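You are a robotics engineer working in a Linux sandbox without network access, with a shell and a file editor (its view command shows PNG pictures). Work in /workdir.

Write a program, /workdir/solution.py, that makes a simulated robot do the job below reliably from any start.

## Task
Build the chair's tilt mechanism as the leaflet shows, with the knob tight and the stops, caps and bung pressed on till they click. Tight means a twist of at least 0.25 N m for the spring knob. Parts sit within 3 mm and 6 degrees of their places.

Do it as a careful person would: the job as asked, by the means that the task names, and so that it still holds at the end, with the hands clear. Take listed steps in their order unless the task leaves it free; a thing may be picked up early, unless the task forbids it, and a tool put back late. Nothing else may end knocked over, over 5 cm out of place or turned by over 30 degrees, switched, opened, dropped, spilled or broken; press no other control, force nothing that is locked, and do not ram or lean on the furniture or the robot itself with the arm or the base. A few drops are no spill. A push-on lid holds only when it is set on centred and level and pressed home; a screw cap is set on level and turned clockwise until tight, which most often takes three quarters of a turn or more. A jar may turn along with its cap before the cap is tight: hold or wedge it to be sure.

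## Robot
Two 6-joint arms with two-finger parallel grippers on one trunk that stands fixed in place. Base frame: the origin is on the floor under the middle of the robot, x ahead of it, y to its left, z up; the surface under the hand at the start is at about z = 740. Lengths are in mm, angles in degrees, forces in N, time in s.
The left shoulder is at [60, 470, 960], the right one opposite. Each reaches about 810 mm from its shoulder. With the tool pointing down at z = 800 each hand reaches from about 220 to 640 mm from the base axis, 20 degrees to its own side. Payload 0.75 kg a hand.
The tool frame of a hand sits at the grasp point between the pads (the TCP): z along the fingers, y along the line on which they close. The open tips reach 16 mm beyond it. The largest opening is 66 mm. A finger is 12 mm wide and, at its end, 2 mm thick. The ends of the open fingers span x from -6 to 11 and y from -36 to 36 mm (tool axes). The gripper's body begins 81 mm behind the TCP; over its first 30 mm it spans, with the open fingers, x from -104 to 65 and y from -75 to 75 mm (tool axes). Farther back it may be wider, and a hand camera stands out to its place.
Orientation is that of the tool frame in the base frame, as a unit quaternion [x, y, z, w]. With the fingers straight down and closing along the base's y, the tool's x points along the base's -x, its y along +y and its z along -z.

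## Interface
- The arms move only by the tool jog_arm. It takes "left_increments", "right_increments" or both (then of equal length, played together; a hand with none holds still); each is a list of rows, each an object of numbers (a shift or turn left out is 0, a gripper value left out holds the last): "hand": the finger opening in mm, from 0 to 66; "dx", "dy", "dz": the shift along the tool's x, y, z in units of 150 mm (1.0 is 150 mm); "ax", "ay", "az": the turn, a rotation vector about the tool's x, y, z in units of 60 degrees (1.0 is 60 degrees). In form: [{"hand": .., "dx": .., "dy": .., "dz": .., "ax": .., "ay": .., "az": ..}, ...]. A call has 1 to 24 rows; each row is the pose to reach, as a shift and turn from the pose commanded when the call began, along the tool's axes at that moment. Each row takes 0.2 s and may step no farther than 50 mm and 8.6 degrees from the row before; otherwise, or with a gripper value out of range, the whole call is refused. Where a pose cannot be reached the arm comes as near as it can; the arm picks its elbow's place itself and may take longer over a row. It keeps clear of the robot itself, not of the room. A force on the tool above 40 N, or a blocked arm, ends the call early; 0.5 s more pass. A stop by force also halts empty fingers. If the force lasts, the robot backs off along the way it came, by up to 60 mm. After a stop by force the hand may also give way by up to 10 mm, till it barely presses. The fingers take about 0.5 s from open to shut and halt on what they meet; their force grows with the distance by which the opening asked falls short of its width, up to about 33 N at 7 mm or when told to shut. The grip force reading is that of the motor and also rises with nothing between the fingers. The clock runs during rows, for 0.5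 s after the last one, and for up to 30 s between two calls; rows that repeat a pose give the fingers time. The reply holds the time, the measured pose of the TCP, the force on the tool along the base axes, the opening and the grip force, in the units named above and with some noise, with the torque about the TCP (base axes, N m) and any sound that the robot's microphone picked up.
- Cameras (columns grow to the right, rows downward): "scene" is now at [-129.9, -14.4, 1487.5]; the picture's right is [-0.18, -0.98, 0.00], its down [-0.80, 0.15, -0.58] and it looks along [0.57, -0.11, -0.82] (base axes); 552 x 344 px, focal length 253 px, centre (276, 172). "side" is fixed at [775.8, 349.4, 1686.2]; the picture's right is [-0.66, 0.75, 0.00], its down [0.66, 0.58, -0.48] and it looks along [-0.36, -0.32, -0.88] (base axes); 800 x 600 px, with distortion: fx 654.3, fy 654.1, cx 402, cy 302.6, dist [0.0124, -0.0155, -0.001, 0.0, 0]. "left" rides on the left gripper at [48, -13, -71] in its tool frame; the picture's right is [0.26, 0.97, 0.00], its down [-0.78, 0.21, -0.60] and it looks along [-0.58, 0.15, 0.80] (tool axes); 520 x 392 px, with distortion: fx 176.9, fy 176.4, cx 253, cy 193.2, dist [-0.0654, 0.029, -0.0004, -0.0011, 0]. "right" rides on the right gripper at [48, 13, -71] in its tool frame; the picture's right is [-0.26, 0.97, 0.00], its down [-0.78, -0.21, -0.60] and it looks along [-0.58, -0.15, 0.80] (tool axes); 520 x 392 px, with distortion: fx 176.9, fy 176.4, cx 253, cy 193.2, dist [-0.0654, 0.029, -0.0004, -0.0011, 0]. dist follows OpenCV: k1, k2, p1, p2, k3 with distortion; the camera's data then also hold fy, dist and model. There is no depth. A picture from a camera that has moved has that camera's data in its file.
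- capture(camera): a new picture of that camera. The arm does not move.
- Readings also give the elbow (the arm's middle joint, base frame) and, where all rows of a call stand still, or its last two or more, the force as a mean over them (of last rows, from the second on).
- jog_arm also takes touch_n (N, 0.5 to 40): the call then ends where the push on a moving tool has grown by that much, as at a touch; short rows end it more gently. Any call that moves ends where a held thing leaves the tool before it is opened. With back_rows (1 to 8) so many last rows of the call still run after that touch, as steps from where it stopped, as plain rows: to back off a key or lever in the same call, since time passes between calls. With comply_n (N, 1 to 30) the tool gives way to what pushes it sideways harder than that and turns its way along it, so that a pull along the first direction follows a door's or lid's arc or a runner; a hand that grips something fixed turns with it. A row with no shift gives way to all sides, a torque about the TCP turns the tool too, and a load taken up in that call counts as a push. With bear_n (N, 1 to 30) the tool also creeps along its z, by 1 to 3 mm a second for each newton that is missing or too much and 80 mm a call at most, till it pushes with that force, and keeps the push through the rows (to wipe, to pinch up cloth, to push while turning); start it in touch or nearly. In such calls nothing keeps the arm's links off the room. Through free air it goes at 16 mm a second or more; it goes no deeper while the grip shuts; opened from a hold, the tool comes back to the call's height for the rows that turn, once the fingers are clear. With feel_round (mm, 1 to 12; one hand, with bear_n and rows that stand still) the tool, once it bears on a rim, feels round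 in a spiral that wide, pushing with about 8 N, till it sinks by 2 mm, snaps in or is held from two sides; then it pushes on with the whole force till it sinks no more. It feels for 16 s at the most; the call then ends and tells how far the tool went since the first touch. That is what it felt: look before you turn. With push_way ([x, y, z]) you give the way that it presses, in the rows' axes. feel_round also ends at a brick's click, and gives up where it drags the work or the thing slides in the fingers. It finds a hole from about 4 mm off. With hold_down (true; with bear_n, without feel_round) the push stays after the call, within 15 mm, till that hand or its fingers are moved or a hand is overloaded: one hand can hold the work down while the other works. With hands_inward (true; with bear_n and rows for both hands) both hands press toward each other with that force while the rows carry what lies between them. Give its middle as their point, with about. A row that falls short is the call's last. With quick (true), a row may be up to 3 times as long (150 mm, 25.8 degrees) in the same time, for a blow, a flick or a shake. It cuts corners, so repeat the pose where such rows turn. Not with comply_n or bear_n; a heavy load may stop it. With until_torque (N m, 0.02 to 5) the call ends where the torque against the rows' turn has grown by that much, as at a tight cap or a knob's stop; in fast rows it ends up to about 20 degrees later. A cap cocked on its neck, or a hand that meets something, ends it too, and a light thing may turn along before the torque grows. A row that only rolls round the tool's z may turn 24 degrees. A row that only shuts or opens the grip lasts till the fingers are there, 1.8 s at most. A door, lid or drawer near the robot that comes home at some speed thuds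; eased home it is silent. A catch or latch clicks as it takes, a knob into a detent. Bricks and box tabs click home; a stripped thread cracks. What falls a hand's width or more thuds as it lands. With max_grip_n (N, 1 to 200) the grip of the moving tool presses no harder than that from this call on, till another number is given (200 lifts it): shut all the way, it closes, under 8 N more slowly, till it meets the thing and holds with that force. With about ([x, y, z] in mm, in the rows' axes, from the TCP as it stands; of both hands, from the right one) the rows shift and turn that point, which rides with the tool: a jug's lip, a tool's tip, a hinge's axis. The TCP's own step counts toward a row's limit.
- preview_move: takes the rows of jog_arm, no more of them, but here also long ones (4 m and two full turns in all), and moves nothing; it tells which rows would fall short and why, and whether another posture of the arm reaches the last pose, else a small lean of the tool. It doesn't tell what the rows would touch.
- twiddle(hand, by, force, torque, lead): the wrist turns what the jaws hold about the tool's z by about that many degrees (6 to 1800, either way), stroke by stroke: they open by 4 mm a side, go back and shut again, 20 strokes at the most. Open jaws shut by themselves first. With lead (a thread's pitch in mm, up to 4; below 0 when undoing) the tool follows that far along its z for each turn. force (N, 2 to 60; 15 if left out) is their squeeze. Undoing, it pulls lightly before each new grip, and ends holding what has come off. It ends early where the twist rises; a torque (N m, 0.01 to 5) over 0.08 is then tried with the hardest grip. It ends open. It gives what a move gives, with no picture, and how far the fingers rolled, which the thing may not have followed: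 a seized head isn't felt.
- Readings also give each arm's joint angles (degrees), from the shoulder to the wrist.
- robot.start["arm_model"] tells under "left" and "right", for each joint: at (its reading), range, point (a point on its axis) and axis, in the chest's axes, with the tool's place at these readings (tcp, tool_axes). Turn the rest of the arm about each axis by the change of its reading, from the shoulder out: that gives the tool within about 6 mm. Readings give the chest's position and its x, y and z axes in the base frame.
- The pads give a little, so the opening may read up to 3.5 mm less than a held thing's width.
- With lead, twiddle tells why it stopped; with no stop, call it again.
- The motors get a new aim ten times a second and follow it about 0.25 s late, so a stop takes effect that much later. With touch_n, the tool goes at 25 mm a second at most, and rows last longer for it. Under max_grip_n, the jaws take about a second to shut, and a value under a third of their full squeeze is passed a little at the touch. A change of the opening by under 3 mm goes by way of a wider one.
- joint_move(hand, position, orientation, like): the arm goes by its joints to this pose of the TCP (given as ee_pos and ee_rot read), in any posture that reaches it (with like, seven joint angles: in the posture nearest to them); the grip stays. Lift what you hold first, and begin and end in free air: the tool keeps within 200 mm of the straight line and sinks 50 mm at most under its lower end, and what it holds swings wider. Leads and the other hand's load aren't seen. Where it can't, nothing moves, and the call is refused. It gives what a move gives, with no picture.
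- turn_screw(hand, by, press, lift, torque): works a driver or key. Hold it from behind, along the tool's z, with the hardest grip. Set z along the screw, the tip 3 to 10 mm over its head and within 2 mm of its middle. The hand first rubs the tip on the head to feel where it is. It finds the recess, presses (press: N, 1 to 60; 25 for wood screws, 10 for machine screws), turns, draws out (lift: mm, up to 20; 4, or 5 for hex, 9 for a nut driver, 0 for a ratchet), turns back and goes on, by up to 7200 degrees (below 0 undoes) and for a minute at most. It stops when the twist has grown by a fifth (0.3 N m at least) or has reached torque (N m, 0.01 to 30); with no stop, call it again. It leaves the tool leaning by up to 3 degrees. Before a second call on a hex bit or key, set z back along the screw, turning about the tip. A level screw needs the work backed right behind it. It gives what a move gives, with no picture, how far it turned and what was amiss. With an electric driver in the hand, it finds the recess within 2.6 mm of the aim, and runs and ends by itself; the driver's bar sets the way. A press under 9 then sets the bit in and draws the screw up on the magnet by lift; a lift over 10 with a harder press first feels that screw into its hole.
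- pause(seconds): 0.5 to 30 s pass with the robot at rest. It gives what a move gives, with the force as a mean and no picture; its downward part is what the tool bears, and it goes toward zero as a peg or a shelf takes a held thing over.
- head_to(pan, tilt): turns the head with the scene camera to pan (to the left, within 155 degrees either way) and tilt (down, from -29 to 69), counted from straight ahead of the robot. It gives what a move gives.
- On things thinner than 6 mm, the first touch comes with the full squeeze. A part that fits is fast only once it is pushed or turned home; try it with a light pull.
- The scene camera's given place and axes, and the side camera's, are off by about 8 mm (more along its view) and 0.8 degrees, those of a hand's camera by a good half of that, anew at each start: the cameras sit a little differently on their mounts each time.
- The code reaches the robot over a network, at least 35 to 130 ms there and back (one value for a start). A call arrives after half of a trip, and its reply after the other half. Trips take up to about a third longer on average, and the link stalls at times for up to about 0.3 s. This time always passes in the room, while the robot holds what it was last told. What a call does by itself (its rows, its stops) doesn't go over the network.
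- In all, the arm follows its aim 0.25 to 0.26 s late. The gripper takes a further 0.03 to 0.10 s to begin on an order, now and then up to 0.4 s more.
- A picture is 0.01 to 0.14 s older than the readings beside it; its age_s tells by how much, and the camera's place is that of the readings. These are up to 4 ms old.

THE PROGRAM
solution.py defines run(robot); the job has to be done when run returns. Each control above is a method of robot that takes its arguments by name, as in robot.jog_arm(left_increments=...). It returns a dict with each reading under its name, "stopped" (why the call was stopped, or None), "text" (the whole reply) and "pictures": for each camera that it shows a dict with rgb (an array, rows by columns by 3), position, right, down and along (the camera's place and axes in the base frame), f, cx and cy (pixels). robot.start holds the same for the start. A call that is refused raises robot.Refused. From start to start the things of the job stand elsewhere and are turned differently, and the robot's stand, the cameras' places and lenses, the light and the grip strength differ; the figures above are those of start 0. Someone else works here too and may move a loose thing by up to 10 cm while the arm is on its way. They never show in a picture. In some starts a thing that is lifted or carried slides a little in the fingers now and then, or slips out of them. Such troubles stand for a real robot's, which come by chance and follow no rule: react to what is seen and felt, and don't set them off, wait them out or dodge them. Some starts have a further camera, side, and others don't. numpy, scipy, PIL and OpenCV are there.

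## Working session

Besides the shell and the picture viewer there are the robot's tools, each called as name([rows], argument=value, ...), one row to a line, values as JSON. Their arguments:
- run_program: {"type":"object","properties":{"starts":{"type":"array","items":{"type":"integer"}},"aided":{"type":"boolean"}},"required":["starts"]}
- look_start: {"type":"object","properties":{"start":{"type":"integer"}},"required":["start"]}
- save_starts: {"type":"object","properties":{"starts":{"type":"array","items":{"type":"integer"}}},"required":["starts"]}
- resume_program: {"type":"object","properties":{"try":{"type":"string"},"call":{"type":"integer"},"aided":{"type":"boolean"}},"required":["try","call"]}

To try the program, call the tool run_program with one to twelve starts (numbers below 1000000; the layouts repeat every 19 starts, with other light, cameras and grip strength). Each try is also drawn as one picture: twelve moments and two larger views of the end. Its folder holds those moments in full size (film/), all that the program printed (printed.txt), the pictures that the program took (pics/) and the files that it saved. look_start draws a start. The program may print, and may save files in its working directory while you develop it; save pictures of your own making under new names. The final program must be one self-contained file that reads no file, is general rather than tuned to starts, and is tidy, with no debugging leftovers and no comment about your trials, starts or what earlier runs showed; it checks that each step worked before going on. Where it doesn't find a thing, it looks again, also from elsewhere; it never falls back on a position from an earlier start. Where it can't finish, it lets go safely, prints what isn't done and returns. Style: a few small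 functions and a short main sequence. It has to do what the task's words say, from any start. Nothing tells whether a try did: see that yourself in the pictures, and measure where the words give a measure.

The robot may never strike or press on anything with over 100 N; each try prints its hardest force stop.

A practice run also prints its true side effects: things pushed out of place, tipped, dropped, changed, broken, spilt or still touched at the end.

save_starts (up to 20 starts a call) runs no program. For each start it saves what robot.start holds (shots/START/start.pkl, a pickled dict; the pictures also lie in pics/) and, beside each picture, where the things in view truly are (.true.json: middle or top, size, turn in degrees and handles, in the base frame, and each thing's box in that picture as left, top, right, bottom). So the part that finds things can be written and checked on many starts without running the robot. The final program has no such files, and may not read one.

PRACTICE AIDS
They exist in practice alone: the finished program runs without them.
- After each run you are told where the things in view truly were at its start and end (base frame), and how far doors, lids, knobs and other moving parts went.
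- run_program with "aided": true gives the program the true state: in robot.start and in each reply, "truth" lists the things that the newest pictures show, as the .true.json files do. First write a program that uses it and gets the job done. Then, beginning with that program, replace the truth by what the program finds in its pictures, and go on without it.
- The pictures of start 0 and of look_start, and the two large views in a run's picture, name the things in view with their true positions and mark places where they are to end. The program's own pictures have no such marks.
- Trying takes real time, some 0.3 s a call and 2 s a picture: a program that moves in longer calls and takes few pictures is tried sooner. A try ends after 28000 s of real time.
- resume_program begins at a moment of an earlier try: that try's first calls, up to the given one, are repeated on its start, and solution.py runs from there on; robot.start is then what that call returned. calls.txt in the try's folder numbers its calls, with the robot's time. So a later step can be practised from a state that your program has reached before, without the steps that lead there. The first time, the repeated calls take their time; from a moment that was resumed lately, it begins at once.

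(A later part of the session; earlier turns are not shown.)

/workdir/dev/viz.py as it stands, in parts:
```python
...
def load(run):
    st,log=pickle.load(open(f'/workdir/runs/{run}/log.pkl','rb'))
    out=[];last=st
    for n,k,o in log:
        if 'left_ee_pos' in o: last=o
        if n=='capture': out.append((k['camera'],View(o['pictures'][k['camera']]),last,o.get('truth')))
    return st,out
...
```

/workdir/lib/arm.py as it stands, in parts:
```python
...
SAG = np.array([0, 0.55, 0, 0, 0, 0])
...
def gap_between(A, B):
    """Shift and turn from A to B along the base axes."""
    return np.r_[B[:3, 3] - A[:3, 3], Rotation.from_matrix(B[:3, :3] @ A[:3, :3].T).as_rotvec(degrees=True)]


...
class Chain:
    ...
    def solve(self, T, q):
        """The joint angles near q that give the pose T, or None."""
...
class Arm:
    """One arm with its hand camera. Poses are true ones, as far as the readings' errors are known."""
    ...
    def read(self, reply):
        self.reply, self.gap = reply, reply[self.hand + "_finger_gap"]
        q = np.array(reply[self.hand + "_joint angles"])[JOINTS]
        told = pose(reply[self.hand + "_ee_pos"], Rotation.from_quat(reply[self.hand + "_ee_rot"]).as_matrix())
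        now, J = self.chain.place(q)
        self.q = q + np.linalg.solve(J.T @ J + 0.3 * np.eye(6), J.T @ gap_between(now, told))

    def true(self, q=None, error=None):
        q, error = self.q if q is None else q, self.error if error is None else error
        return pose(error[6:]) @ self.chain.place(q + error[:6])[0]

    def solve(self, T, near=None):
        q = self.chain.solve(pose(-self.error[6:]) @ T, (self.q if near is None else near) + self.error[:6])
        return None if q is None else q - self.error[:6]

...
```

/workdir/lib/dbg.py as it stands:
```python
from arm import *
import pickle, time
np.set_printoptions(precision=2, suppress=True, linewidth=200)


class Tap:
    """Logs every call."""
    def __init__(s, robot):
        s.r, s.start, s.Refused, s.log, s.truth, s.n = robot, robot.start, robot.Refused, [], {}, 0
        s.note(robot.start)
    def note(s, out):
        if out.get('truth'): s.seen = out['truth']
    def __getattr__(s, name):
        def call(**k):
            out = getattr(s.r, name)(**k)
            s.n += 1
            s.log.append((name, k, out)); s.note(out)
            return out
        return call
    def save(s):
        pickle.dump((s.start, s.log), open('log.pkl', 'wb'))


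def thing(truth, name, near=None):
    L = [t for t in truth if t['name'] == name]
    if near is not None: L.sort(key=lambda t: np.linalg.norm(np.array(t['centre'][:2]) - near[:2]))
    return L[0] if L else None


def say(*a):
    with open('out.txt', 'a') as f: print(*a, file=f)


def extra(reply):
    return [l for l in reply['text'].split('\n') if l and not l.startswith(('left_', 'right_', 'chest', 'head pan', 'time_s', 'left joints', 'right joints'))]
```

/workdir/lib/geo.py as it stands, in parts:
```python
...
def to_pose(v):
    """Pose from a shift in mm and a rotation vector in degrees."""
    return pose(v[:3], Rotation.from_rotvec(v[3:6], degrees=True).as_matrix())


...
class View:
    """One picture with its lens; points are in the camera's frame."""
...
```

run_program(starts=[15,0,4], aided=true)

```text
start 15: the program ran to its end; ended at 146 s after 100 calls; force stops 0; side effects: none; picture: runs/005_start15/film.png
truly, at the start (base frame, mm): cheek plate middle [410.0, -15.0, 786.0], turned -90.0 degrees; socket rocker middle [549.0, 329.0, 785.0], turned -1.0 degrees; pivot bush middle [379.0, 311.0, 776.0], turned 89.0 degrees; pivot bush middle [345.0, -263.0, 776.0], turned 90.0 degrees; pivot pin middle [270.0, -333.0, 776.0], turned -25.0 degrees; paddle lever middle [304.0, 334.0, 776.0], turned -53.0 degrees; spring seat middle [420.0, -260.0, 766.0], turned -90.0 degrees; tension spring middle [585.0, -368.0, 762.0], turned 125.0 degrees; thrust washer middle [420.0, -402.0, 764.0], turned -90.0 degrees; tilt stop middle [341.0, 334.0, 758.0], turned -4.0 degrees; tilt stop middle [429.0, 98.0, 746.0], turned 40.0 degrees; tilt stop middle [361.0, 174.0, 746.0], turned -120.0 degrees; pin cap middle [381.0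, 394.0, 776.0], turned 7.0 degrees; lever cap middle [345.0, -349.0, 776.0], turned 63.0 degrees; spring knob middle [312.0, -188.0, 756.0], turned -89.0 degrees; socket bung middle [497.0, -452.0, 752.0], turned 45.0 degrees
truly, at the end (base frame, mm): cheek plate middle [410.0, -15.0, 786.0], turned -90.0 degrees; socket rocker middle [549.0, 329.0, 785.0], turned -1.0 degrees; pivot bush middle [379.0, 311.0, 776.0], turned 89.0 degrees; pivot bush middle [345.0, -263.0, 776.0], turned 90.0 degrees; pivot pin middle [270.0, -333.0, 776.0], turned -25.0 degrees; paddle lever middle [304.0, 334.0, 776.0], turned -53.0 degrees; spring seat middle [420.0, -260.0, 766.0], turned -90.0 degrees; tension spring middle [585.0, -368.0, 762.0], turned 125.0 degrees; thrust washer middle [420.0, -402.0, 764.0], turned -90.0 degrees; tilt stop middle [341.0, 334.0, 758.0], turned -4.0 degrees; tilt stop middle [429.0, 98.0, 746.0], turned 40.0 degrees; tilt stop middle [361.0, 174.0, 746.0], turned -120.0 degrees; pin cap middle [381.0, 394.0, 776.0], turned 7.0 degrees; lever cap middle [345.0, -349.0, 776.0], turned 63.0 degrees; spring knob middle [312.0, -188.0, 756.0], turned -89.0 degrees; socket bung middle [497.0, -452.0, 752.0], turned 45.0 degrees

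start 0: the program ran to its end; ended at 151 s after 96 calls; force stops 0; side effects: none; picture: runs/005_start0/film.png
truly, at the start (base frame, mm): cheek plate middle [520.0, -39.0, 786.0], turned 151.0 degrees; socket rocker middle [615.0, 270.0, 785.0], turned 0.0 degrees; pivot bush middle [445.0, 248.0, 776.0], turned 90.0 degrees; pivot bush middle [414.0, -308.0, 776.0], turned 88.0 degrees; pivot pin middle [337.0, -375.0, 776.0], turned -25.0 degrees; paddle lever middle [370.0, 270.0, 776.0], turned -52.0 degrees; spring seat middle [489.0, -307.0, 766.0], turned -92.0 degrees; tension spring middle [324.0, -524.0, 755.0], turned -177.0 degrees; thrust washer middle [485.0, -449.0, 764.0], turned -92.0 degrees; tilt stop middle [496.0, 266.0, 758.0], turned 14.0 degrees; tilt stop middle [424.0, 177.0, 758.0], turned -50.0 degrees; tilt stop middle [530.0, 132.0, 746.0], turned -143.0 degrees; pin cap middle [445.0, 331.0, 776.0], turned 8.0 degrees; lever cap middle [411.0, -394.0, 776.0], turned 61.0 degrees; spring knob middle [570.0, -261.0, 764.0], turned 2.0 degrees; socket bung middle [435.0, -251.0, 752.0], turned -88.0 degrees
truly, at the end (base frame, mm): cheek plate middle [520.0, -39.0, 786.0], turned 151.0 degrees; socket rocker middle [615.0, 270.0, 785.0], turned 0.0 degrees; pivot bush middle [445.0, 248.0, 776.0], turned 90.0 degrees; pivot bush middle [414.0, -308.0, 776.0], turned 88.0 degrees; pivot pin middle [337.0, -375.0, 776.0], turned -25.0 degrees; paddle lever middle [370.0, 270.0, 776.0], turned -52.0 degrees; spring seat middle [489.0, -307.0, 766.0], turned -92.0 degrees; tension spring middle [324.0, -524.0, 755.0], turned -177.0 degrees; thrust washer middle [485.0, -449.0, 764.0], turned -92.0 degrees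; tilt stop middle [496.0, 266.0, 758.0], turned 14.0 degrees; tilt stop middle [424.0, 177.0, 758.0], turned -50.0 degrees; tilt stop middle [530.0, 132.0, 746.0], turned -143.0 degrees; pin cap middle [445.0, 331.0, 776.0], turned 8.0 degrees; lever cap middle [411.0, -394.0, 776.0], turned 61.0 degrees; spring knob middle [570.0, -261.0, 764.0], turned 2.0 degrees; socket bung middle [435.0, -251.0, 752.0], turned -88.0 degrees

start 4: the program ran to its end; ended at 153 s after 94 calls; force stops 0; side effects: none; picture: runs/005_start4/film.png
truly, at the start (base frame, mm): cheek plate middle [362.0, -168.0, 786.0], turned 84.0 degrees; socket rocker middle [517.0, 269.0, 785.0], turned -3.0 degrees; pivot bush middle [346.0, 258.0, 776.0], turned 86.0 degrees; pivot bush middle [345.0, -313.0, 776.0], turned 90.0 degrees; pivot pin middle [270.0, -383.0, 776.0], turned -26.0 degrees; paddle lever middle [272.0, 284.0, 776.0], turned -55.0 degrees; spring seat middle [420.0, -310.0, 766.0], turned -90.0 degrees; tension spring middle [538.0, -204.0, 762.0], turned -95.0 degrees; thrust washer middle [420.0, -452.0, 764.0], turned -90.0 degrees; tilt stop middle [436.0, 120.0, 746.0], turned -118.0 degrees; tilt stop middle [479.0, 425.0, 749.0], turned 105.0 degrees; tilt stop middle [466.0, 28.0, 746.0], turned -127.0 degrees; pin cap middle [351.0, 341.0, 776.0], turned 5.0 degrees; lever cap middle [345.0, -399.0, 776.0], turned 64.0 degrees; spring knob middle [523.0, -465.0, 768.0], turned -132.0 degrees; socket bung middle [531.0, -285.0, 764.0], turned 122.0 degrees
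truly, at the end (base frame, mm): cheek plate middle [362.0, -168.0, 786.0], turned 84.0 degrees; socket rocker middle [517.0, 269.0, 785.0], turned -3.0 degrees; pivot bush middle [346.0, 258.0, 776.0], turned 86.0 degrees; pivot bush middle [345.0, -313.0, 776.0], turned 90.0 degrees; pivot pin middle [270.0, -383.0, 776.0], turned -26.0 degrees; paddle lever middle [272.0, 284.0, 776.0], turned -55.0 degrees; spring seat middle [420.0, -310.0, 766.0], turned -90.0 degrees; tension spring middle [538.0, -204.0, 762.0], turned -95.0 degrees; thrust washer middle [420.0, -452.0, 764.0], turned -90.0 degrees; tilt stop middle [436.0, 120.0, 746.0], turned -118.0 degrees; tilt stop middle [479.0, 425.0, 749.0], turned 105.0 degrees; tilt stop middle [466.0, 28.0, 746.0], turned -127.0 degrees; pin cap middle [351.0, 341.0, 776.0], turned 5.0 degrees; lever cap middle [345.0, -399.0, 776.0], turned 64.0 degrees; spring knob middle [523.0, -465.0, 768.0], turned -132.0 degrees; socket bung middle [531.0, -285.0, 764.0], turned 122.0 degrees
```

```bash
cd /workdir/runs; ls 005_start15; head -60 005_start15/out.txt | cut -c1-220; grep drift 005*/out.txt; head -32 005_start0/out.txt | cut -c1-200
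```

```text
calls.txt
film
film.png
log.pkl
out.txt
pics
printed.txt
solution.py
{'name': 'cheek plate', 'centre': [410.0, -15.0, 786.0], 'size': [150.0, 220.0, 92.0], 'yaw': -90.0, 'tilt': 0, 'foot_top_z': [740.0, 832.0]}
left 7 mount [ 0.68 -4.03 -1.07 -0.31 -0.58 -0.45] [ 978 1109]
[ 44.46  44.36  52.36  21.27  72.54 -64.39] (331, 331) [0.14 0.07 0.16 0.08 0.12 0.08]
[ 52.38  19.99 103.33   2.72  16.69  -3.78] (209, 256) [0.2  0.32 0.31 0.17 0.17 0.16]
[ 61.03  34.66  68.56 -21.08  60.69  54.77] (202, 247) [0.14 0.55 0.29 0.33 0.26 0.11]
[ 61.15  48.73  41.05 -18.99  85.72  77.17] (243, 275) [0.12 0.37 0.32 0.25 0.19 0.11]
[30.75 47.13 59.11 36.2  78.72 78.84] (357, 359) [0.09 0.07 0.12 0.05 0.08 0.06]
[ 41.35  34.19  77.81  20.77  60.18 106.6 ] (324, 328) [0.08 0.06 0.12 0.07 0.09 0.06]
[27.14 31.19 92.63 54.67 57.92 71.68] (385, 416) [0.12 0.08 0.15 0.08 0.1  0.07]
right 7 mount [ 0.14 -4.18 -2.76 -0.78 -0.18  0.4 ] [ 988 1141]
[ 42.51  38.46  62.82  22.08  68.06 -66.39] (321, 321) [0.14 0.07 0.17 0.07 0.11 0.08]
[ 50.23  15.24 109.82   6.14  15.39  -7.15] (242, 291) [0.19 0.17 0.27 0.17 0.15 0.15]
[ 59.63  30.04  76.42 -22.24  57.75  56.21] (232, 268) [0.11 0.44 0.31 0.31 0.19 0.11]
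[53.24 46.14 44.54 -9.16 86.   71.24] (278, 279) [0.07 0.18 0.25 0.15 0.09 0.07]
[28.22 42.44 68.18 36.56 76.09 74.99] (400, 413) [0.1  0.07 0.18 0.07 0.12 0.06]
[ 38.54  30.06  84.6   21.47  57.84 105.03] (317, 326) [0.1  0.07 0.15 0.09 0.2  0.06]
[23.94 28.57 97.94 55.53 57.65 68.6 ] (387, 423) [0.14 0.09 0.19 0.09 0.12 0.08]
[[-0.5   3.05 -0.43  2.2   0.22  0.59]
 [-0.3   0.28  0.48  0.51  0.16  0.61]
 [-0.02 -0.99 -0.05 -0.06  0.33  0.49]
 [ 0.63 -1.07  0.19  0.21  0.15  0.44]
 [-0.06  0.09 -0.1  -1.2   0.23 -0.96]
 [ 1.46  0.28  0.33 -0.83 -1.15 -0.61]
 [-0.63 -0.24 -0.39 -0.92 -0.44 -0.88]
 [ 1.35  1.79 -0.54  0.97 -0.77 -0.56]
 [ 0.34 -0.45  0.09 -0.15  0.1   0.29]
 [ 0.1  -0.9   0.89 -0.01 -0.47  0.14]
 [-0.33  0.01  0.69 -0.81  0.14 -0.44]
 [-0.12 -0.09 -0.46 -0.96  0.87  0.18]
 [-0.86  0.57  0.09 -0.43  1.62  0.  ]
 [-0.15 -0.12 -0.55 -0.23  1.    0.32]] [413.52 -14.49 740.  ] -90.2306208816215 [ 1.38  0.84 -1.4  -3.66 -1.19  0.86 -7.31 -0.77 -0.09] [-0.7  -0.08  0.04  1.83  1.79 -0.29  7.31  0.77  1.19]
10 0 [2.99 3.34 0.31 0.41 0.05 0.37] want [-1.15 -1.64  0.06  1.43  0.84 -1.05] miss [-0.4  -0.03 -0.19 -0.72  0.33  0.63] lead [ 0.3   0.8   0.7   0.1  -0.15 -0.35]
10 1 [-0.49 -1.51  0.48 -0.03  0.02  0.04] want [ 0.4   0.03  0.19  0.72 -0.33 -0.63] miss [ 0.18  0.05 -0.18 -0.1  -0.01  0.32] lead [-0.3  -0.8   0.7   0.1   0.15 -0.35]
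10 2 [ 1.64 -0.    1.89 -0.14 -0.2   0.1 ] want [-0.18 -0.05  0.18  0.1   0.01 -0.32] miss [-0.11 -0.09 -0.2  -0.06  0.04  0.05] lead [ 0.3   0.8   0.7   0.1  -0.15 -0.35]
10 0 [ 1.64 -4.05  4.04 -0.35 -0.62 -0.36] want [ 1.39 -2.13  3.87  0.86 -1.85 -0.23] miss [ 0.24  0.07 -0.86 -0.25  0.09  0.08] lead [-0.3  -0.8   0.7   0.1  -0.15 -0.35]
10 1 [-0.17  0.78  0.9  -0.37  0.41  0.42] want [-0.24 -0.07  0.86  0.25 -0.09 -0.08] miss [-0.19 -0.19  0.3   0.71  0.03 -0.16] lead [ 0.3  -0.8   0.7   0.1  -0.15 -0.35]
10 2 [ 1.52 -0.87 -0.37  0.21 -0.36  0.31] want [ 0.19  0.19 -0.3  -0.71 -0.03  0.16] miss [ 0.15  0.14 -0.25 -0.61 -0.41  0.68] lead [-0.3  -0.8   0.7   0.1  -0.15 -0.35]
5 0 [-0.98  2.36 -1.76 -0.04  0.14  0.11] want [-0.43  2.03 -3.   -0.14  1.38  0.12] miss [-0.17 -0.18  0.73  0.51 -0.29 -0.59] lead [ 0.3   0.8  -0.7  -0.1  -0.15  0.35]
5 1 [ 0.37 -0.06  0.34  0.04 -0.04 -0.27] want [ 0.17  0.18 -0.73 -0.51  0.29  0.59] miss [-0.05  0.08 -0.23 -0.12  0.27 -0.12] lead [-0.3   0.8  -0.7  -0.1   0.15  0.35]
5 2 [-1.65  0.32 -0.    0.05  0.04  0.04] want [ 0.05 -0.08  0.23  0.12 -0.27  0.12] miss [ 0.12 -0.22  0.38  0.03 -0.16  0.07] lead [ 0.3   0.8  -0.7  -0.1   0.15  0.35]
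5 0 [ 1.39 -1.24 -0.16 -0.32 -0.02 -0.07] want [-0.2   0.95 -1.87 -0.56  0.79  0.6 ] miss [-0.09  0.3  -0.35  0.45  0.03 -0.45] lead [ 0.3  -0.8   0.7   0.1  -0.15  0.35]
5 1 [-0.22  0.78 -1.62  0.1   0.11 -0.09] want [ 0.09 -0.3   0.35 -0.45 -0.04  0.45] miss [-0.07  0.12  0.11  0.08  0.03 -0.22] lead [-0.3   0.8  -0.7  -0.1   0.15  0.35]
5 2 [ 1.06 -0.89  2.61  0.14 -0.27  0.03] want [ 0.07 -0.12 -0.11 -0.08 -0.02  0.22] miss [ 0.1  -0.11 -0.45 -0.71  0.17  0.72] lead [ 0.3  -0.8   0.7  -0.1  -0.15  0.35]
2 0 [-1.    2.46 -3.44  0.11  0.16 -0.16] want [ 0.18  0.16  1.18  1.21 -0.93 -1.19] miss [-0.18  0.06  0.61  0.46 -0.16 -0.82] lead [ 0.3  -0.8  -0.7  -0.1  -0.15  0.35]
2 1 [ 1.27 -1.39  4.71 -0.16  0.02 -0.13] want [ 0.18 -0.06 -0.61 -0.46  0.16  0.82] miss [-0.04 -0.13 -0.74 -0.35  0.73  0.51] lead [ 0.3   0.8   0.7   0.1  -0.15 -0.35]
2 2 [-0.57 -0.36 -3.18  0.33 -0.04  0.18] want [ 0.04  0.13  0.74  0.35 -0.73 -0.51] miss [ 0.21  0.26  0.09 -0.32 -0.44  0.38] lead [ 0.3  -0.8  -0.7  -0.1   0.15  0.35]
2 0 [ 1.31 -2.5   3.07 -0.41 -0.02 -0.03] want [-0.46 -0.01 -0.62  0.17  0.79 -0.36] miss [ 0.01  0.09 -0.66  0.19  0.32  0.08] lead [ 0.3   0.8   0.7   0.1  -0.15 -0.35]
2 1 [-0.73  1.49 -2.24  0.08 -0.12  0.1 ] want [-0.01 -0.09  0.66 -0.19 -0.32 -0.08] miss [-0.01 -0.09  0.62  0.22 -0.53 -0.39] lead [-0.3  -0.8  -0.7   0.1   0.15 -0.35]
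2 2 [ 0.66 -1.8  -0.9   0.13  0.27  0.2 ] want [ 0.01  0.09 -0.62 -0.22  0.53  0.39] miss [ 0.12  0.43 -0.62 -0.31  0.22  0.73] lead [-0.3  -0.8   0.7  -0.1  -0.15 -0.35]
1 0 [-2.05  2.76 -0.93 -0.08 -0.24 -0.27] want [ 0.08 -0.69  0.97  0.32 -0.39 -0.61] miss [-0.1  -0.48  1.11  0.59 -0.48 -1.15] lead [ 0.3   0.8  -0.7  -0.1   0.15  0.35]
1 1 [ 1.13 -0.25  2.35  0.09  0.16  0.08] want [ 0.1   0.48 -1.11 -0.59  0.48  1.15] miss [-0.07 -0.01 -0.54 -0.48  0.57  0.69] lead [ 0.3  -0.8   0.7   0.1  -0.15 -0.35]
1 2 [-0.36  0.96 -3.07  0.15  0.06 -0.14] want [ 0.07  0.01  0.54  0.48 -0.57 -0.69] miss [-0.06  0.23  0.21  0.16 -0.14 -0.43] lead [ 0.3   0.8  -0.7  -0.1   0.15  0.35]
1 0 [ 0.31 -1.33  4.41 -0.29 -0.08  0.3 ] want [-0.13 -0.43 -0.07 -0.16  0.29  0.31] miss [ 0.09 -0.38 -0.17 -0.09  0.06  0.57] lead [ 0.3   0.8   0.7   0.1  -0.15 -0.35]
1 1 [-2.23  1.64 -3.46  0.14  0.06 -0.13] want [-0.09  0.38  0.17  0.09 -0.06 -0.57] miss [ 0.03 -0.04  0.78  0.38 -0.42 -0.66] lead [-0.3  -0.8  -0.7  -0.1   0.15  0.35]
1 2 [ 1.05 -2.5   1.71 -0.24 -0.03 -0.16] want [-0.03  0.04 -0.78 -0.38  0.42  0.66] miss [ 0.06  0.23 -0.69  0.04  0.31  0.08] lead [-0.3   0.8   0.7   0.1  -0.15 -0.35]
0.5 0 [ 1.24  0.8   0.28 -0.02  0.01  0.25] want [ 0.23 -0.02  0.55 -0.05 -0.53  0.14] miss [-0.14 -0.02 -0.01 -0.01 -0.03  0.11] lead [-0.3   0.8  -0.7  -0.1   0.15  0.35]
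0.5 1 [-3.06  0.08 -4.81  0.55  0.53 -0.35] want [ 0.14  0.02  0.01  0.01  0.03 -0.11] miss [ 0.21  0.43  0.06 -0.24  0.27  0.16] lead [ 0.3  -0.8   0.7  -0.1  -0.15  0.35]
0.5 2 [ 4.2  -1.51  6.7  -0.6  -0.89  0.2 ] want [-0.21 -0.43 -0.06  0.24 -0.27 -0.16] miss [-0.12 -0.39 -0.51 -0.08 -0.21 -0.  ] lead [ 0.3   0.8   0.7   0.1   0.15 -0.35]
0.5 0 [-2.44  1.24 -5.34  0.28  0.5  -0.08] want [-0.07  0.4   0.45  0.09  0.36 -0.14] miss [ 0.03  0.32  0.5   0.36 -0.13 -0.38] lead [-0.3  -0.8  -0.7   0.1  -0.15 -0.35]
0.5 1 [ 1.4  -1.24  2.15 -0.13 -0.13 -0.08] want [-0.03 -0.32 -0.5  -0.36  0.13  0.38] miss [-0.01  0.06 -0.52 -0.17  0.27  0.18] lead [-0.3   0.8   0.7   0.1   0.15 -0.35]
005_start0/out.txt:drift [ 0.03 -0.09 -0.17  0.05  0.01 -0.1 ]
005_start0/out.txt:drift [ 0.04 -0.12  0.12  0.01 -0.02  0.02]
005_start15/out.txt:drift [ 0.03 -0.1   0.24  0.12 -0.1  -0.15]
005_start15/out.txt:drift [ 0.08 -0.16  0.15 -0.04 -0.12  0.04]
005_start4/out.txt:drift [-0.07  0.08 -0.28  0.04  0.14  0.  ]
005_start4/out.txt:drift [ 0.06 -0.14  0.16  0.01 -0.02  0.02]
{'name': 'cheek plate', 'centre': [520.0, -39.0, 786.0], 'size': [150.0, 220.0, 92.0], 'yaw': 151.0, 'tilt': 0, 'foot_top_z': [740.0, 832.0]}
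left 5 mount [-0.92 -1.22 -1.93 -0.22 -0.6  -0.06] [696 801]
[ 30.19  59.12  35.    42.37  72.17 -75.95] (280, 301) [0.1  0.1  0.18 0.11 0.13 0.09]
[46.55 34.71 78.34  1.39 27.24 -2.47] (252, 291) [0.18 0.1  0.17 0.11 0.15 0.12]
[ 57.96  48.07  48.   -30.13  62.82  59.17] (269, 296) [0.13 0.11 0.22 0.08 0.18 0.08]
[ 36.24  57.74  33.83  18.37  79.17 116.35] (277, 289) [0.09 0.1  0.14 0.17 0.26 0.06]
[25.28 46.2  65.67 49.44 62.82 86.02] (372, 405) [0.1  0.13 0.2  0.09 0.13 0.06]
right 6 mount [-2.6   3.67  2.29 -0.2   0.25  0.08] [882 975]
[ 34.31  56.51  28.96  20.65  82.62 -59.49] (274, 293) [0.11 0.18 0.27 0.09 0.11 0.09]
[41.46 24.85 95.15  2.63 20.29 -3.91] (282, 285) [0.1  0.3  0.23 0.06 0.08 0.08]
[ 49.51  42.47  53.9  -19.3   66.88  51.53] (343, 345) [0.1  0.07 0.16 0.07 0.11 0.05]
[21.15 57.3  39.27 35.61 85.9  84.58] (397, 435) [0.11 0.09 0.17 0.09 0.11 0.07]
[ 30.87  40.67  66.56  19.64  64.56 110.15] (261, 294) [0.07 0.11 0.22 0.13 0.11 0.07]
[17.7  36.43 83.27 52.57 59.38 77.13] (444, 454) [0.1  0.12 0.18 0.06 0.09 0.06]
[[-0.29 -2.52 -1.04 -2.28 -0.26  0.82]
 [-0.15 -0.48 -0.03 -0.57 -0.77  0.51]
 [ 0.38  0.67  0.63  0.54 -0.32  0.27]
 [-0.42  0.52  0.1   2.03  1.52 -0.36]
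 [ 0.53  0.43  0.18  1.07 -0.26 -0.96]
 [-2.17  0.21 -0.63  0.31  2.   -0.74]
 [-0.47  0.8   0.51 -0.38  1.28 -0.44]
 [ 0.83  0.16  0.22  0.27  0.31 -0.04]
 [ 0.27 -0.44 -0.39  0.07 -1.92  0.02]
 [ 0.16 -0.95  0.65 -1.12 -1.05  0.13]
 [ 0.29  0.04 -0.31 -0.58 -2.12  0.7 ]] [523.06 -36.63 740.  ] 151.34414892696066 [-0.17  0.03  0.03 -1.23  0.15  4.32 -2.25 -4.27  1.79] [-1.05 -0.13 -0.02  2.21  0.64 -3.63  2.25  4.27  0.16]
10 0 [ 0.61  0.44  0.53 -0.25  0.15 -0.22] want [-0.96 -1.63  0.78  1.93  0.77 -1.83] miss [-0.23  0.06 -0.11  0.45  0.36 -0.59] lead [ 0.3   0.8   0.7   0.1  -0.15 -0.35]
10 1 [ 0.92  0.23  0.65 -0.16  0.06  0.32] want [ 0.23 -0.06  0.11 -0.45 -0.36  0.59] miss [-0.1  -0.05  0.02  0.19 -0.09  0.09] lead [-0.3  -0.8   0.7   0.1   0.15 -0.35]
10 2 [ 0.57 -1.96  1.95  0.04 -0.48 -0.43] want [ 0.1   0.05 -0.02 -0.19  0.09 -0.09] miss [ 0.19  0.02 -0.49 -0.49  0.11  0.1 ] lead [ 0.3  -0.8   0.7  -0.1  -0.15  0.35]
10 0 [-1.61  1.17 -2.21  0.38  0.08  0.13] want [ 1.11 -2.21  4.09  1.32 -1.89 -0.28] miss [ 0.13 -0.05  0.43 -0.31 -0.28  0.34] lead [ 0.3   0.8  -0.7  -0.1   0.15 -0.35]
10 1 [ 1.4  -1.92  1.34 -0.26  0.03 -0.02] want [-0.13  0.05 -0.43  0.31  0.28 -0.34] miss [-0.02  0.22 -0.57  0.13  0.24  0.04] lead [ 0.3  -0.8   0.7   0.1  -0.15 -0.35]
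10 2 [-1.65  1.26 -1.23 -0.01  0.14  0.02] want [ 0.02 -0.22  0.57 -0.13 -0.24 -0.04] miss [-0.02 -0.16  0.56  0.38 -0.19 -0.38] lead [-0.3   0.8  -0.7   0.1   0.15 -0.35]
5 0 [ 1.83 -0.8   1.45 -0.16 -0.01 -0.01] want [-0.27  2.3  -3.75 -1.14  1.13  1.17] miss [-0.12  0.14 -0.51 -0.02  0.3   0.06] lead [ 0.3  -0.8   0.7  -0.1  -0.15 -0.35]
```

```bash
cd /workdir/lib; cat > t_fr.py <<'E'
from dbg import *
import sys
st,log=pickle.load(open(f'/workdir/runs/{sys.argv[1]}/log.pkl','rb'))
class R: start=st
A={h:Arm(R,h) for h in('left','right')}
C={h:A[h].true(A[h].q+SAG) for h in A};qa={h:A[h].q+SAG for h in A}
h0=sys.argv[2];lo,hi=int(sys.argv[3]),int(sys.argv[4])
for i,(n,k,o) in enumerate(log):
    if n=='capture':
        if k['camera']==h0 and lo<=i<hi: print(i,'pic',gap_between(A[h0].true()@A[h0].mount,View(o['pictures'][h0]).place))
        continue
    for h in A:
        A[h].read(o)
        if h+'_increments' in k:
            C0=C[h]
            for r in k[h+'_increments']:
                C[h]=C0@to_pose(np.array([r[x] for x in('dx','dy','dz','ax','ay','az')])*(150,150,150,60,60,60))
                qa[h]=A[h].chain.solve(C[h],qa[h])
            if h==h0 and lo<=i<hi: print(i,len(k[h+'_increments']),o['time_s'],'aim',qa[h],'aim-q',qa[h]-A[h].q,o[h+'_ft_force'],o[h+'_ft_torque'],extra(o))
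    if n=='pause' and lo<=i<hi: print('pause',qa[h0]-A[h0].q,o[h0+'_ft_force'])
E
python t_fr.py 005_start15 left 0 70 | cut -c1-230
```

```text
0 15 3.6 aim [ 12.8   -6.4  117.29   0.05  69.42  73.39] aim-q [ 0.16  0.12  0.1  -1.29 -0.07  1.37] [6.4, -1.3, 1.3] [0.07, 0.04, -0.06] []
2 18 10.3 aim [ 36.52  32.23  68.62  15.86  71.51 -28.9 ] aim-q [ 0.23  1.34 -1.41 -0.39  0.29 -0.18] [-7.8, 6.4, -0.7] [0.11, 0.07, 0.03] []
3 7 12.3 aim [ 44.7   45.34  51.87  21.47  72.21 -64.69] aim-q [ 0.24  0.98 -0.48  0.2  -0.33 -0.31] [-9.4, 9.4, -2.2] [0.01, 0.01, 0.09] []
4 pic [ 1.65  0.28 -0.93 -0.01  0.11 -0.02]
5 11 15.1 aim [ 52.66  19.73 103.68   3.32  16.38  -4.14] aim-q [ 0.29 -0.26  0.34  0.6  -0.31 -0.36] [6.1, -6.3, -1.9] [0.09, 0.09, -0.04] []
6 pic [ 1.02  0.09 -0.68  0.03 -0.   -0.07]
7 11 17.9 aim [ 61.2   35.54  67.98 -20.68  60.63  54.58] aim-q [ 0.17  0.89 -0.58  0.4  -0.06 -0.2 ] [-4.9, 9.4, -1.3] [-0.03, 0.01, -0.12] []
8 pic [ 0.42  0.08 -0.67  0.07 -0.01 -0.02]
9 6 19.7 aim [ 61.41  49.    41.84 -19.02  85.09  77.88] aim-q [ 0.27  0.26  0.8  -0.03 -0.63  0.71] [-6.7, 13.8, -1.1] [0.01, -0.08, -0.03] []
10 pic [ 0.12 -0.31 -0.56  0.12 -0.02  0.06]
11 11 22.6 aim [30.74 46.26 60.03 36.07 78.3  78.35] aim-q [-0.01 -0.87  0.92 -0.14 -0.42 -0.49] [12.4, -7.5, -1.0] [0.07, 0.05, -0.01] []
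12 pic [-0.02 -1.05  0.1   0.11 -0.02 -0.01]
13 7 24.6 aim [ 41.52  33.59  78.35  20.21  59.81 107.32] aim-q [ 0.17 -0.6   0.54 -0.56 -0.37  0.72] [8.5, -6.6, -1.7] [0.04, 0.04, -0.1] []
14 pic [ 0.31 -1.26  0.1   0.16 -0.04 -0.  ]
15 7 26.6 aim [26.95 30.99 92.9  54.27 57.56 71.74] aim-q [-0.18 -0.2   0.27 -0.4  -0.36  0.05] [9.1, -4.7, -2.5] [0.05, 0.1, -0.04] []
16 pic [ 0.37 -1.16  0.31  0.14  0.    0.04]
17 12 33.1 aim [ 13.21  -6.46 117.07  -0.44  69.69  73.27] aim-q [ 0.39 -0.19  0.04 -1.78  0.36  0.96] [6.1, -1.6, 0.6] [-0.05, -0.07, 0.1] []
34 16 65.7 aim [ 40.    31.79  91.7   41.84  42.64 104.56] aim-q [ 0.05  1.05 -0.4  -0.85 -0.26  0.67] [-2.2, 1.9, 1.9] [0.08, 0.05, -0.01] []
35 2 66.6 aim [ 38.29  28.53  91.82  43.34  43.73 103.45] aim-q [-0.11 -0.53 -0.16 -0.05 -0.34 -0.03] [1.6, -1.7, -3.1] [0.05, -0.03, 0.09] []
36 2 67.6 aim [ 39.28  30.19  91.94  44.02  43.12 102.85] aim-q [ 0.3   1.04 -0.04  0.01 -0.61 -0.31] [-4.0, 2.8, 1.9] [0.03, 0.09, -0.06] []
37 2 68.5 aim [ 38.51  28.52  92.18  44.16  43.11 102.5 ] aim-q [-0.18 -0.49  0.21  0.11 -0.67 -0.39] [2.2, -2.2, -4.0] [0.02, 0.04, 0.0] []
38 2 69.5 aim [ 40.51  26.41  96.05  45.01  41.23 102.26] aim-q [ 0.18 -0.53  1.08  0.35 -0.79 -0.49] [7.3, -5.7, -2.2] [0.02, 0.05, -0.1] []
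39 2 70.5 aim [ 39.66  26.35  96.92  45.28  41.14 102.16] aim-q [-0.23 -0.34  0.78 -0.34 -0.82 -0.34] [6.7, -6.1, -1.8] [0.07, 0.08, -0.02] []
40 2 71.4 aim [ 40.44  28.15  95.2   44.34  41.12 103.05] aim-q [ 0.21  1.14 -0.39  0.04 -0.39 -0.29] [-6.3, 5.3, 1.0] [-0.01, 0.06, -0.1] []
41 2 72.4 aim [ 39.41  30.18  92.19  44.18  42.82 103.19] aim-q [-0.22  1.31 -1.13 -0.5   0.21  0.32] [-5.8, 4.7, 1.2] [0.06, -0.06, 0.07] []
42 2 73.3 aim [ 40.18  30.36  91.46  43.67  43.1  103.78] aim-q [ 0.42  1.24 -0.9  -0.38 -0.07  0.44] [-4.9, 5.1, 0.0] [-0.06, -0.06, 0.0] []
43 2 74.3 aim [ 40.23  28.68  93.1   43.99  42.52 103.89] aim-q [ 0.31 -0.14  0.14 -0.2  -0.22  0.37] [7.4, -5.5, -3.1] [0.04, -0.03, -0.14] []
44 2 75.2 aim [ 39.44  31.24  89.8   43.22  43.64 104.52] aim-q [-0.2   1.17 -0.95 -0.86  0.07  0.84] [-6.6, 5.1, -0.4] [-0.03, 0.04, 0.04] []
45 2 76.2 aim [ 40.13  29.34  91.55  42.77  43.3  104.97] aim-q [ 0.48 -0.54  0.35 -0.95 -0.26  1.07] [7.5, -5.2, -3.0] [-0.05, -0.08, -0.03] []
46 2 77.2 aim [ 40.21  29.24  90.04  42.67  43.28 105.2 ] aim-q [ 0.38 -0.43 -0.62 -0.25 -0.43  0.35] [-0.4, 0.3, -4.5] [-0.01, 0.02, -0.06] []
47 2 78.1 aim [ 40.38  31.01  92.59  44.09  42.35 103.3 ] aim-q [ 0.55  1.13  0.15 -0.5  -0.26  0.47] [0.4, -1.2, 3.0] [0.06, 0.08, -0.01] []
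48 2 79.1 aim [ 40.57  29.37  90.57  43.41  42.81 104.82] aim-q [ 0.61 -0.32 -0.52 -0.37 -0.7   0.66] [-0.3, 0.3, -5.0] [-0.01, -0.08, 0.0] []
49 2 80.0 aim [ 40.6   31.13  92.66  44.    41.8  103.61] aim-q [ 0.38  1.05  0.74  0.19 -0.55 -0.42] [2.2, -1.4, 2.5] [0.04, 0.11, 0.03] []
50 2 81.0 aim [ 39.54  29.49  90.68  44.18  42.88 103.23] aim-q [-0.23 -0.67  0.04  0.01 -0.58 -0.52] [-1.1, -0.9, -4.8] [-0.06, -0.02, 0.08] []
51 2 82.0 aim [ 39.52  29.41  92.72  43.8   42.26 103.16] aim-q [-0.22 -0.57  0.79 -0.41 -0.35 -0.12] [5.9, -6.9, -2.2] [0.03, 0.09, -0.03] []
52 2 82.9 aim [ 40.13  31.1   90.7   43.58  43.08 104.24] aim-q [ 0.26  0.61  0.02 -0.1  -0.27 -0.16] [-6.3, 5.9, 0.4] [-0.05, -0.05, -0.01] []
53 2 83.9 aim [ 40.21  28.81  93.06  44.11  42.4  102.92] aim-q [ 0.36 -0.51  0.3  -0.48 -0.09  0.29] [4.7, -4.3, -2.3] [-0.03, -0.03, 0.06] []
54 2 84.8 aim [ 40.3   30.9   90.54  43.33  43.19 104.76] aim-q [ 0.42  1.11 -0.57 -0.18 -0.34  0.28] [-7.4, 6.0, 0.5] [-0.02, -0.04, -0.04] []
55 2 85.8 aim [ 40.37  30.93  92.47  44.03  42.32 103.36] aim-q [ 0.48  0.9   0.61 -0.13 -0.5   0.01] [1.3, -1.1, 3.7] [0.03, 0.07, -0.03] []
56 2 86.7 aim [ 39.64  28.88  91.02  43.66  42.9  104.36] aim-q [-0.2  -0.33 -0.6  -0.25 -0.28  0.13] [0.0, -0.3, -3.9] [0.02, -0.08, -0.01] []
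57 2 87.7 aim [ 39.53  30.89  92.55  43.94  42.55 103.11] aim-q [-0.25  1.33 -0.02 -0.44 -0.14  0.1 ] [1.1, -1.1, 2.9] [0.05, -0.01, 0.07] []
58 2 88.6 aim [ 39.51  30.94  90.35  43.36  43.28 104.45] aim-q [-0.31  1.1  -0.74 -0.67 -0.15  0.71] [-7.1, 5.3, 0.3] [-0.07, -0.07, 0.05] []
59 2 89.6 aim [ 40.35  29.33  92.3   43.3   42.44 104.61] aim-q [ 0.44 -0.47  0.67 -0.67 -0.43  0.62] [6.9, -3.7, -1.2] [0.03, 0.07, -0.12] []
60 2 90.5 aim [ 40.48  30.95  92.31  43.51  42.77 103.8 ] aim-q [ 0.22  0.71  0.6  -0.23 -0.39 -0.24] [-0.2, 0.2, 2.0] [0.03, -0.04, 0.04] []
61 2 91.5 aim [ 39.69  28.89  90.89  43.77  42.19 103.61] aim-q [-0.24 -0.53 -0.24 -0.13 -0.49 -0.27] [0.5, 0.0, -3.6] [0.04, 0.04, -0.04] []
62 2 92.5 aim [ 39.61  30.9   92.74  43.88  42.85 103.46] aim-q [-0.28  0.76  0.66 -0.46 -0.06  0.1 ] [1.2, -0.6, 2.9] [0.08, 0.07, -0.05] []
63 2 93.4 aim [ 39.6   28.99  90.84  43.31  42.98 104.55] aim-q [-0.25 -0.89 -0.23 -0.51 -0.33  0.63] [-0.9, 0.7, -4.1] [-0.09, -0.08, -0.02] []
64 2 94.4 aim [ 40.21  28.95  92.75  43.68  42.41 103.68] aim-q [ 0.35 -0.7   0.19 -0.8   0.14  0.65] [7.6, -6.2, -2.3] [0.08, 0.09, -0.05] []
pause [ 0.33 -0.59 -0.05 -0.92  0.25  0.8 ] [5.5, -4.7, -2.1]
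66 17 103.9 aim [ 11.2   -6.49 116.69   3.49  71.76  71.79] aim-q [ 0.37 -0.1   0.18 -1.5   0.38  0.74] [6.0, -2.5, -0.5] [-0.03, -0.12, 0.08] []
```

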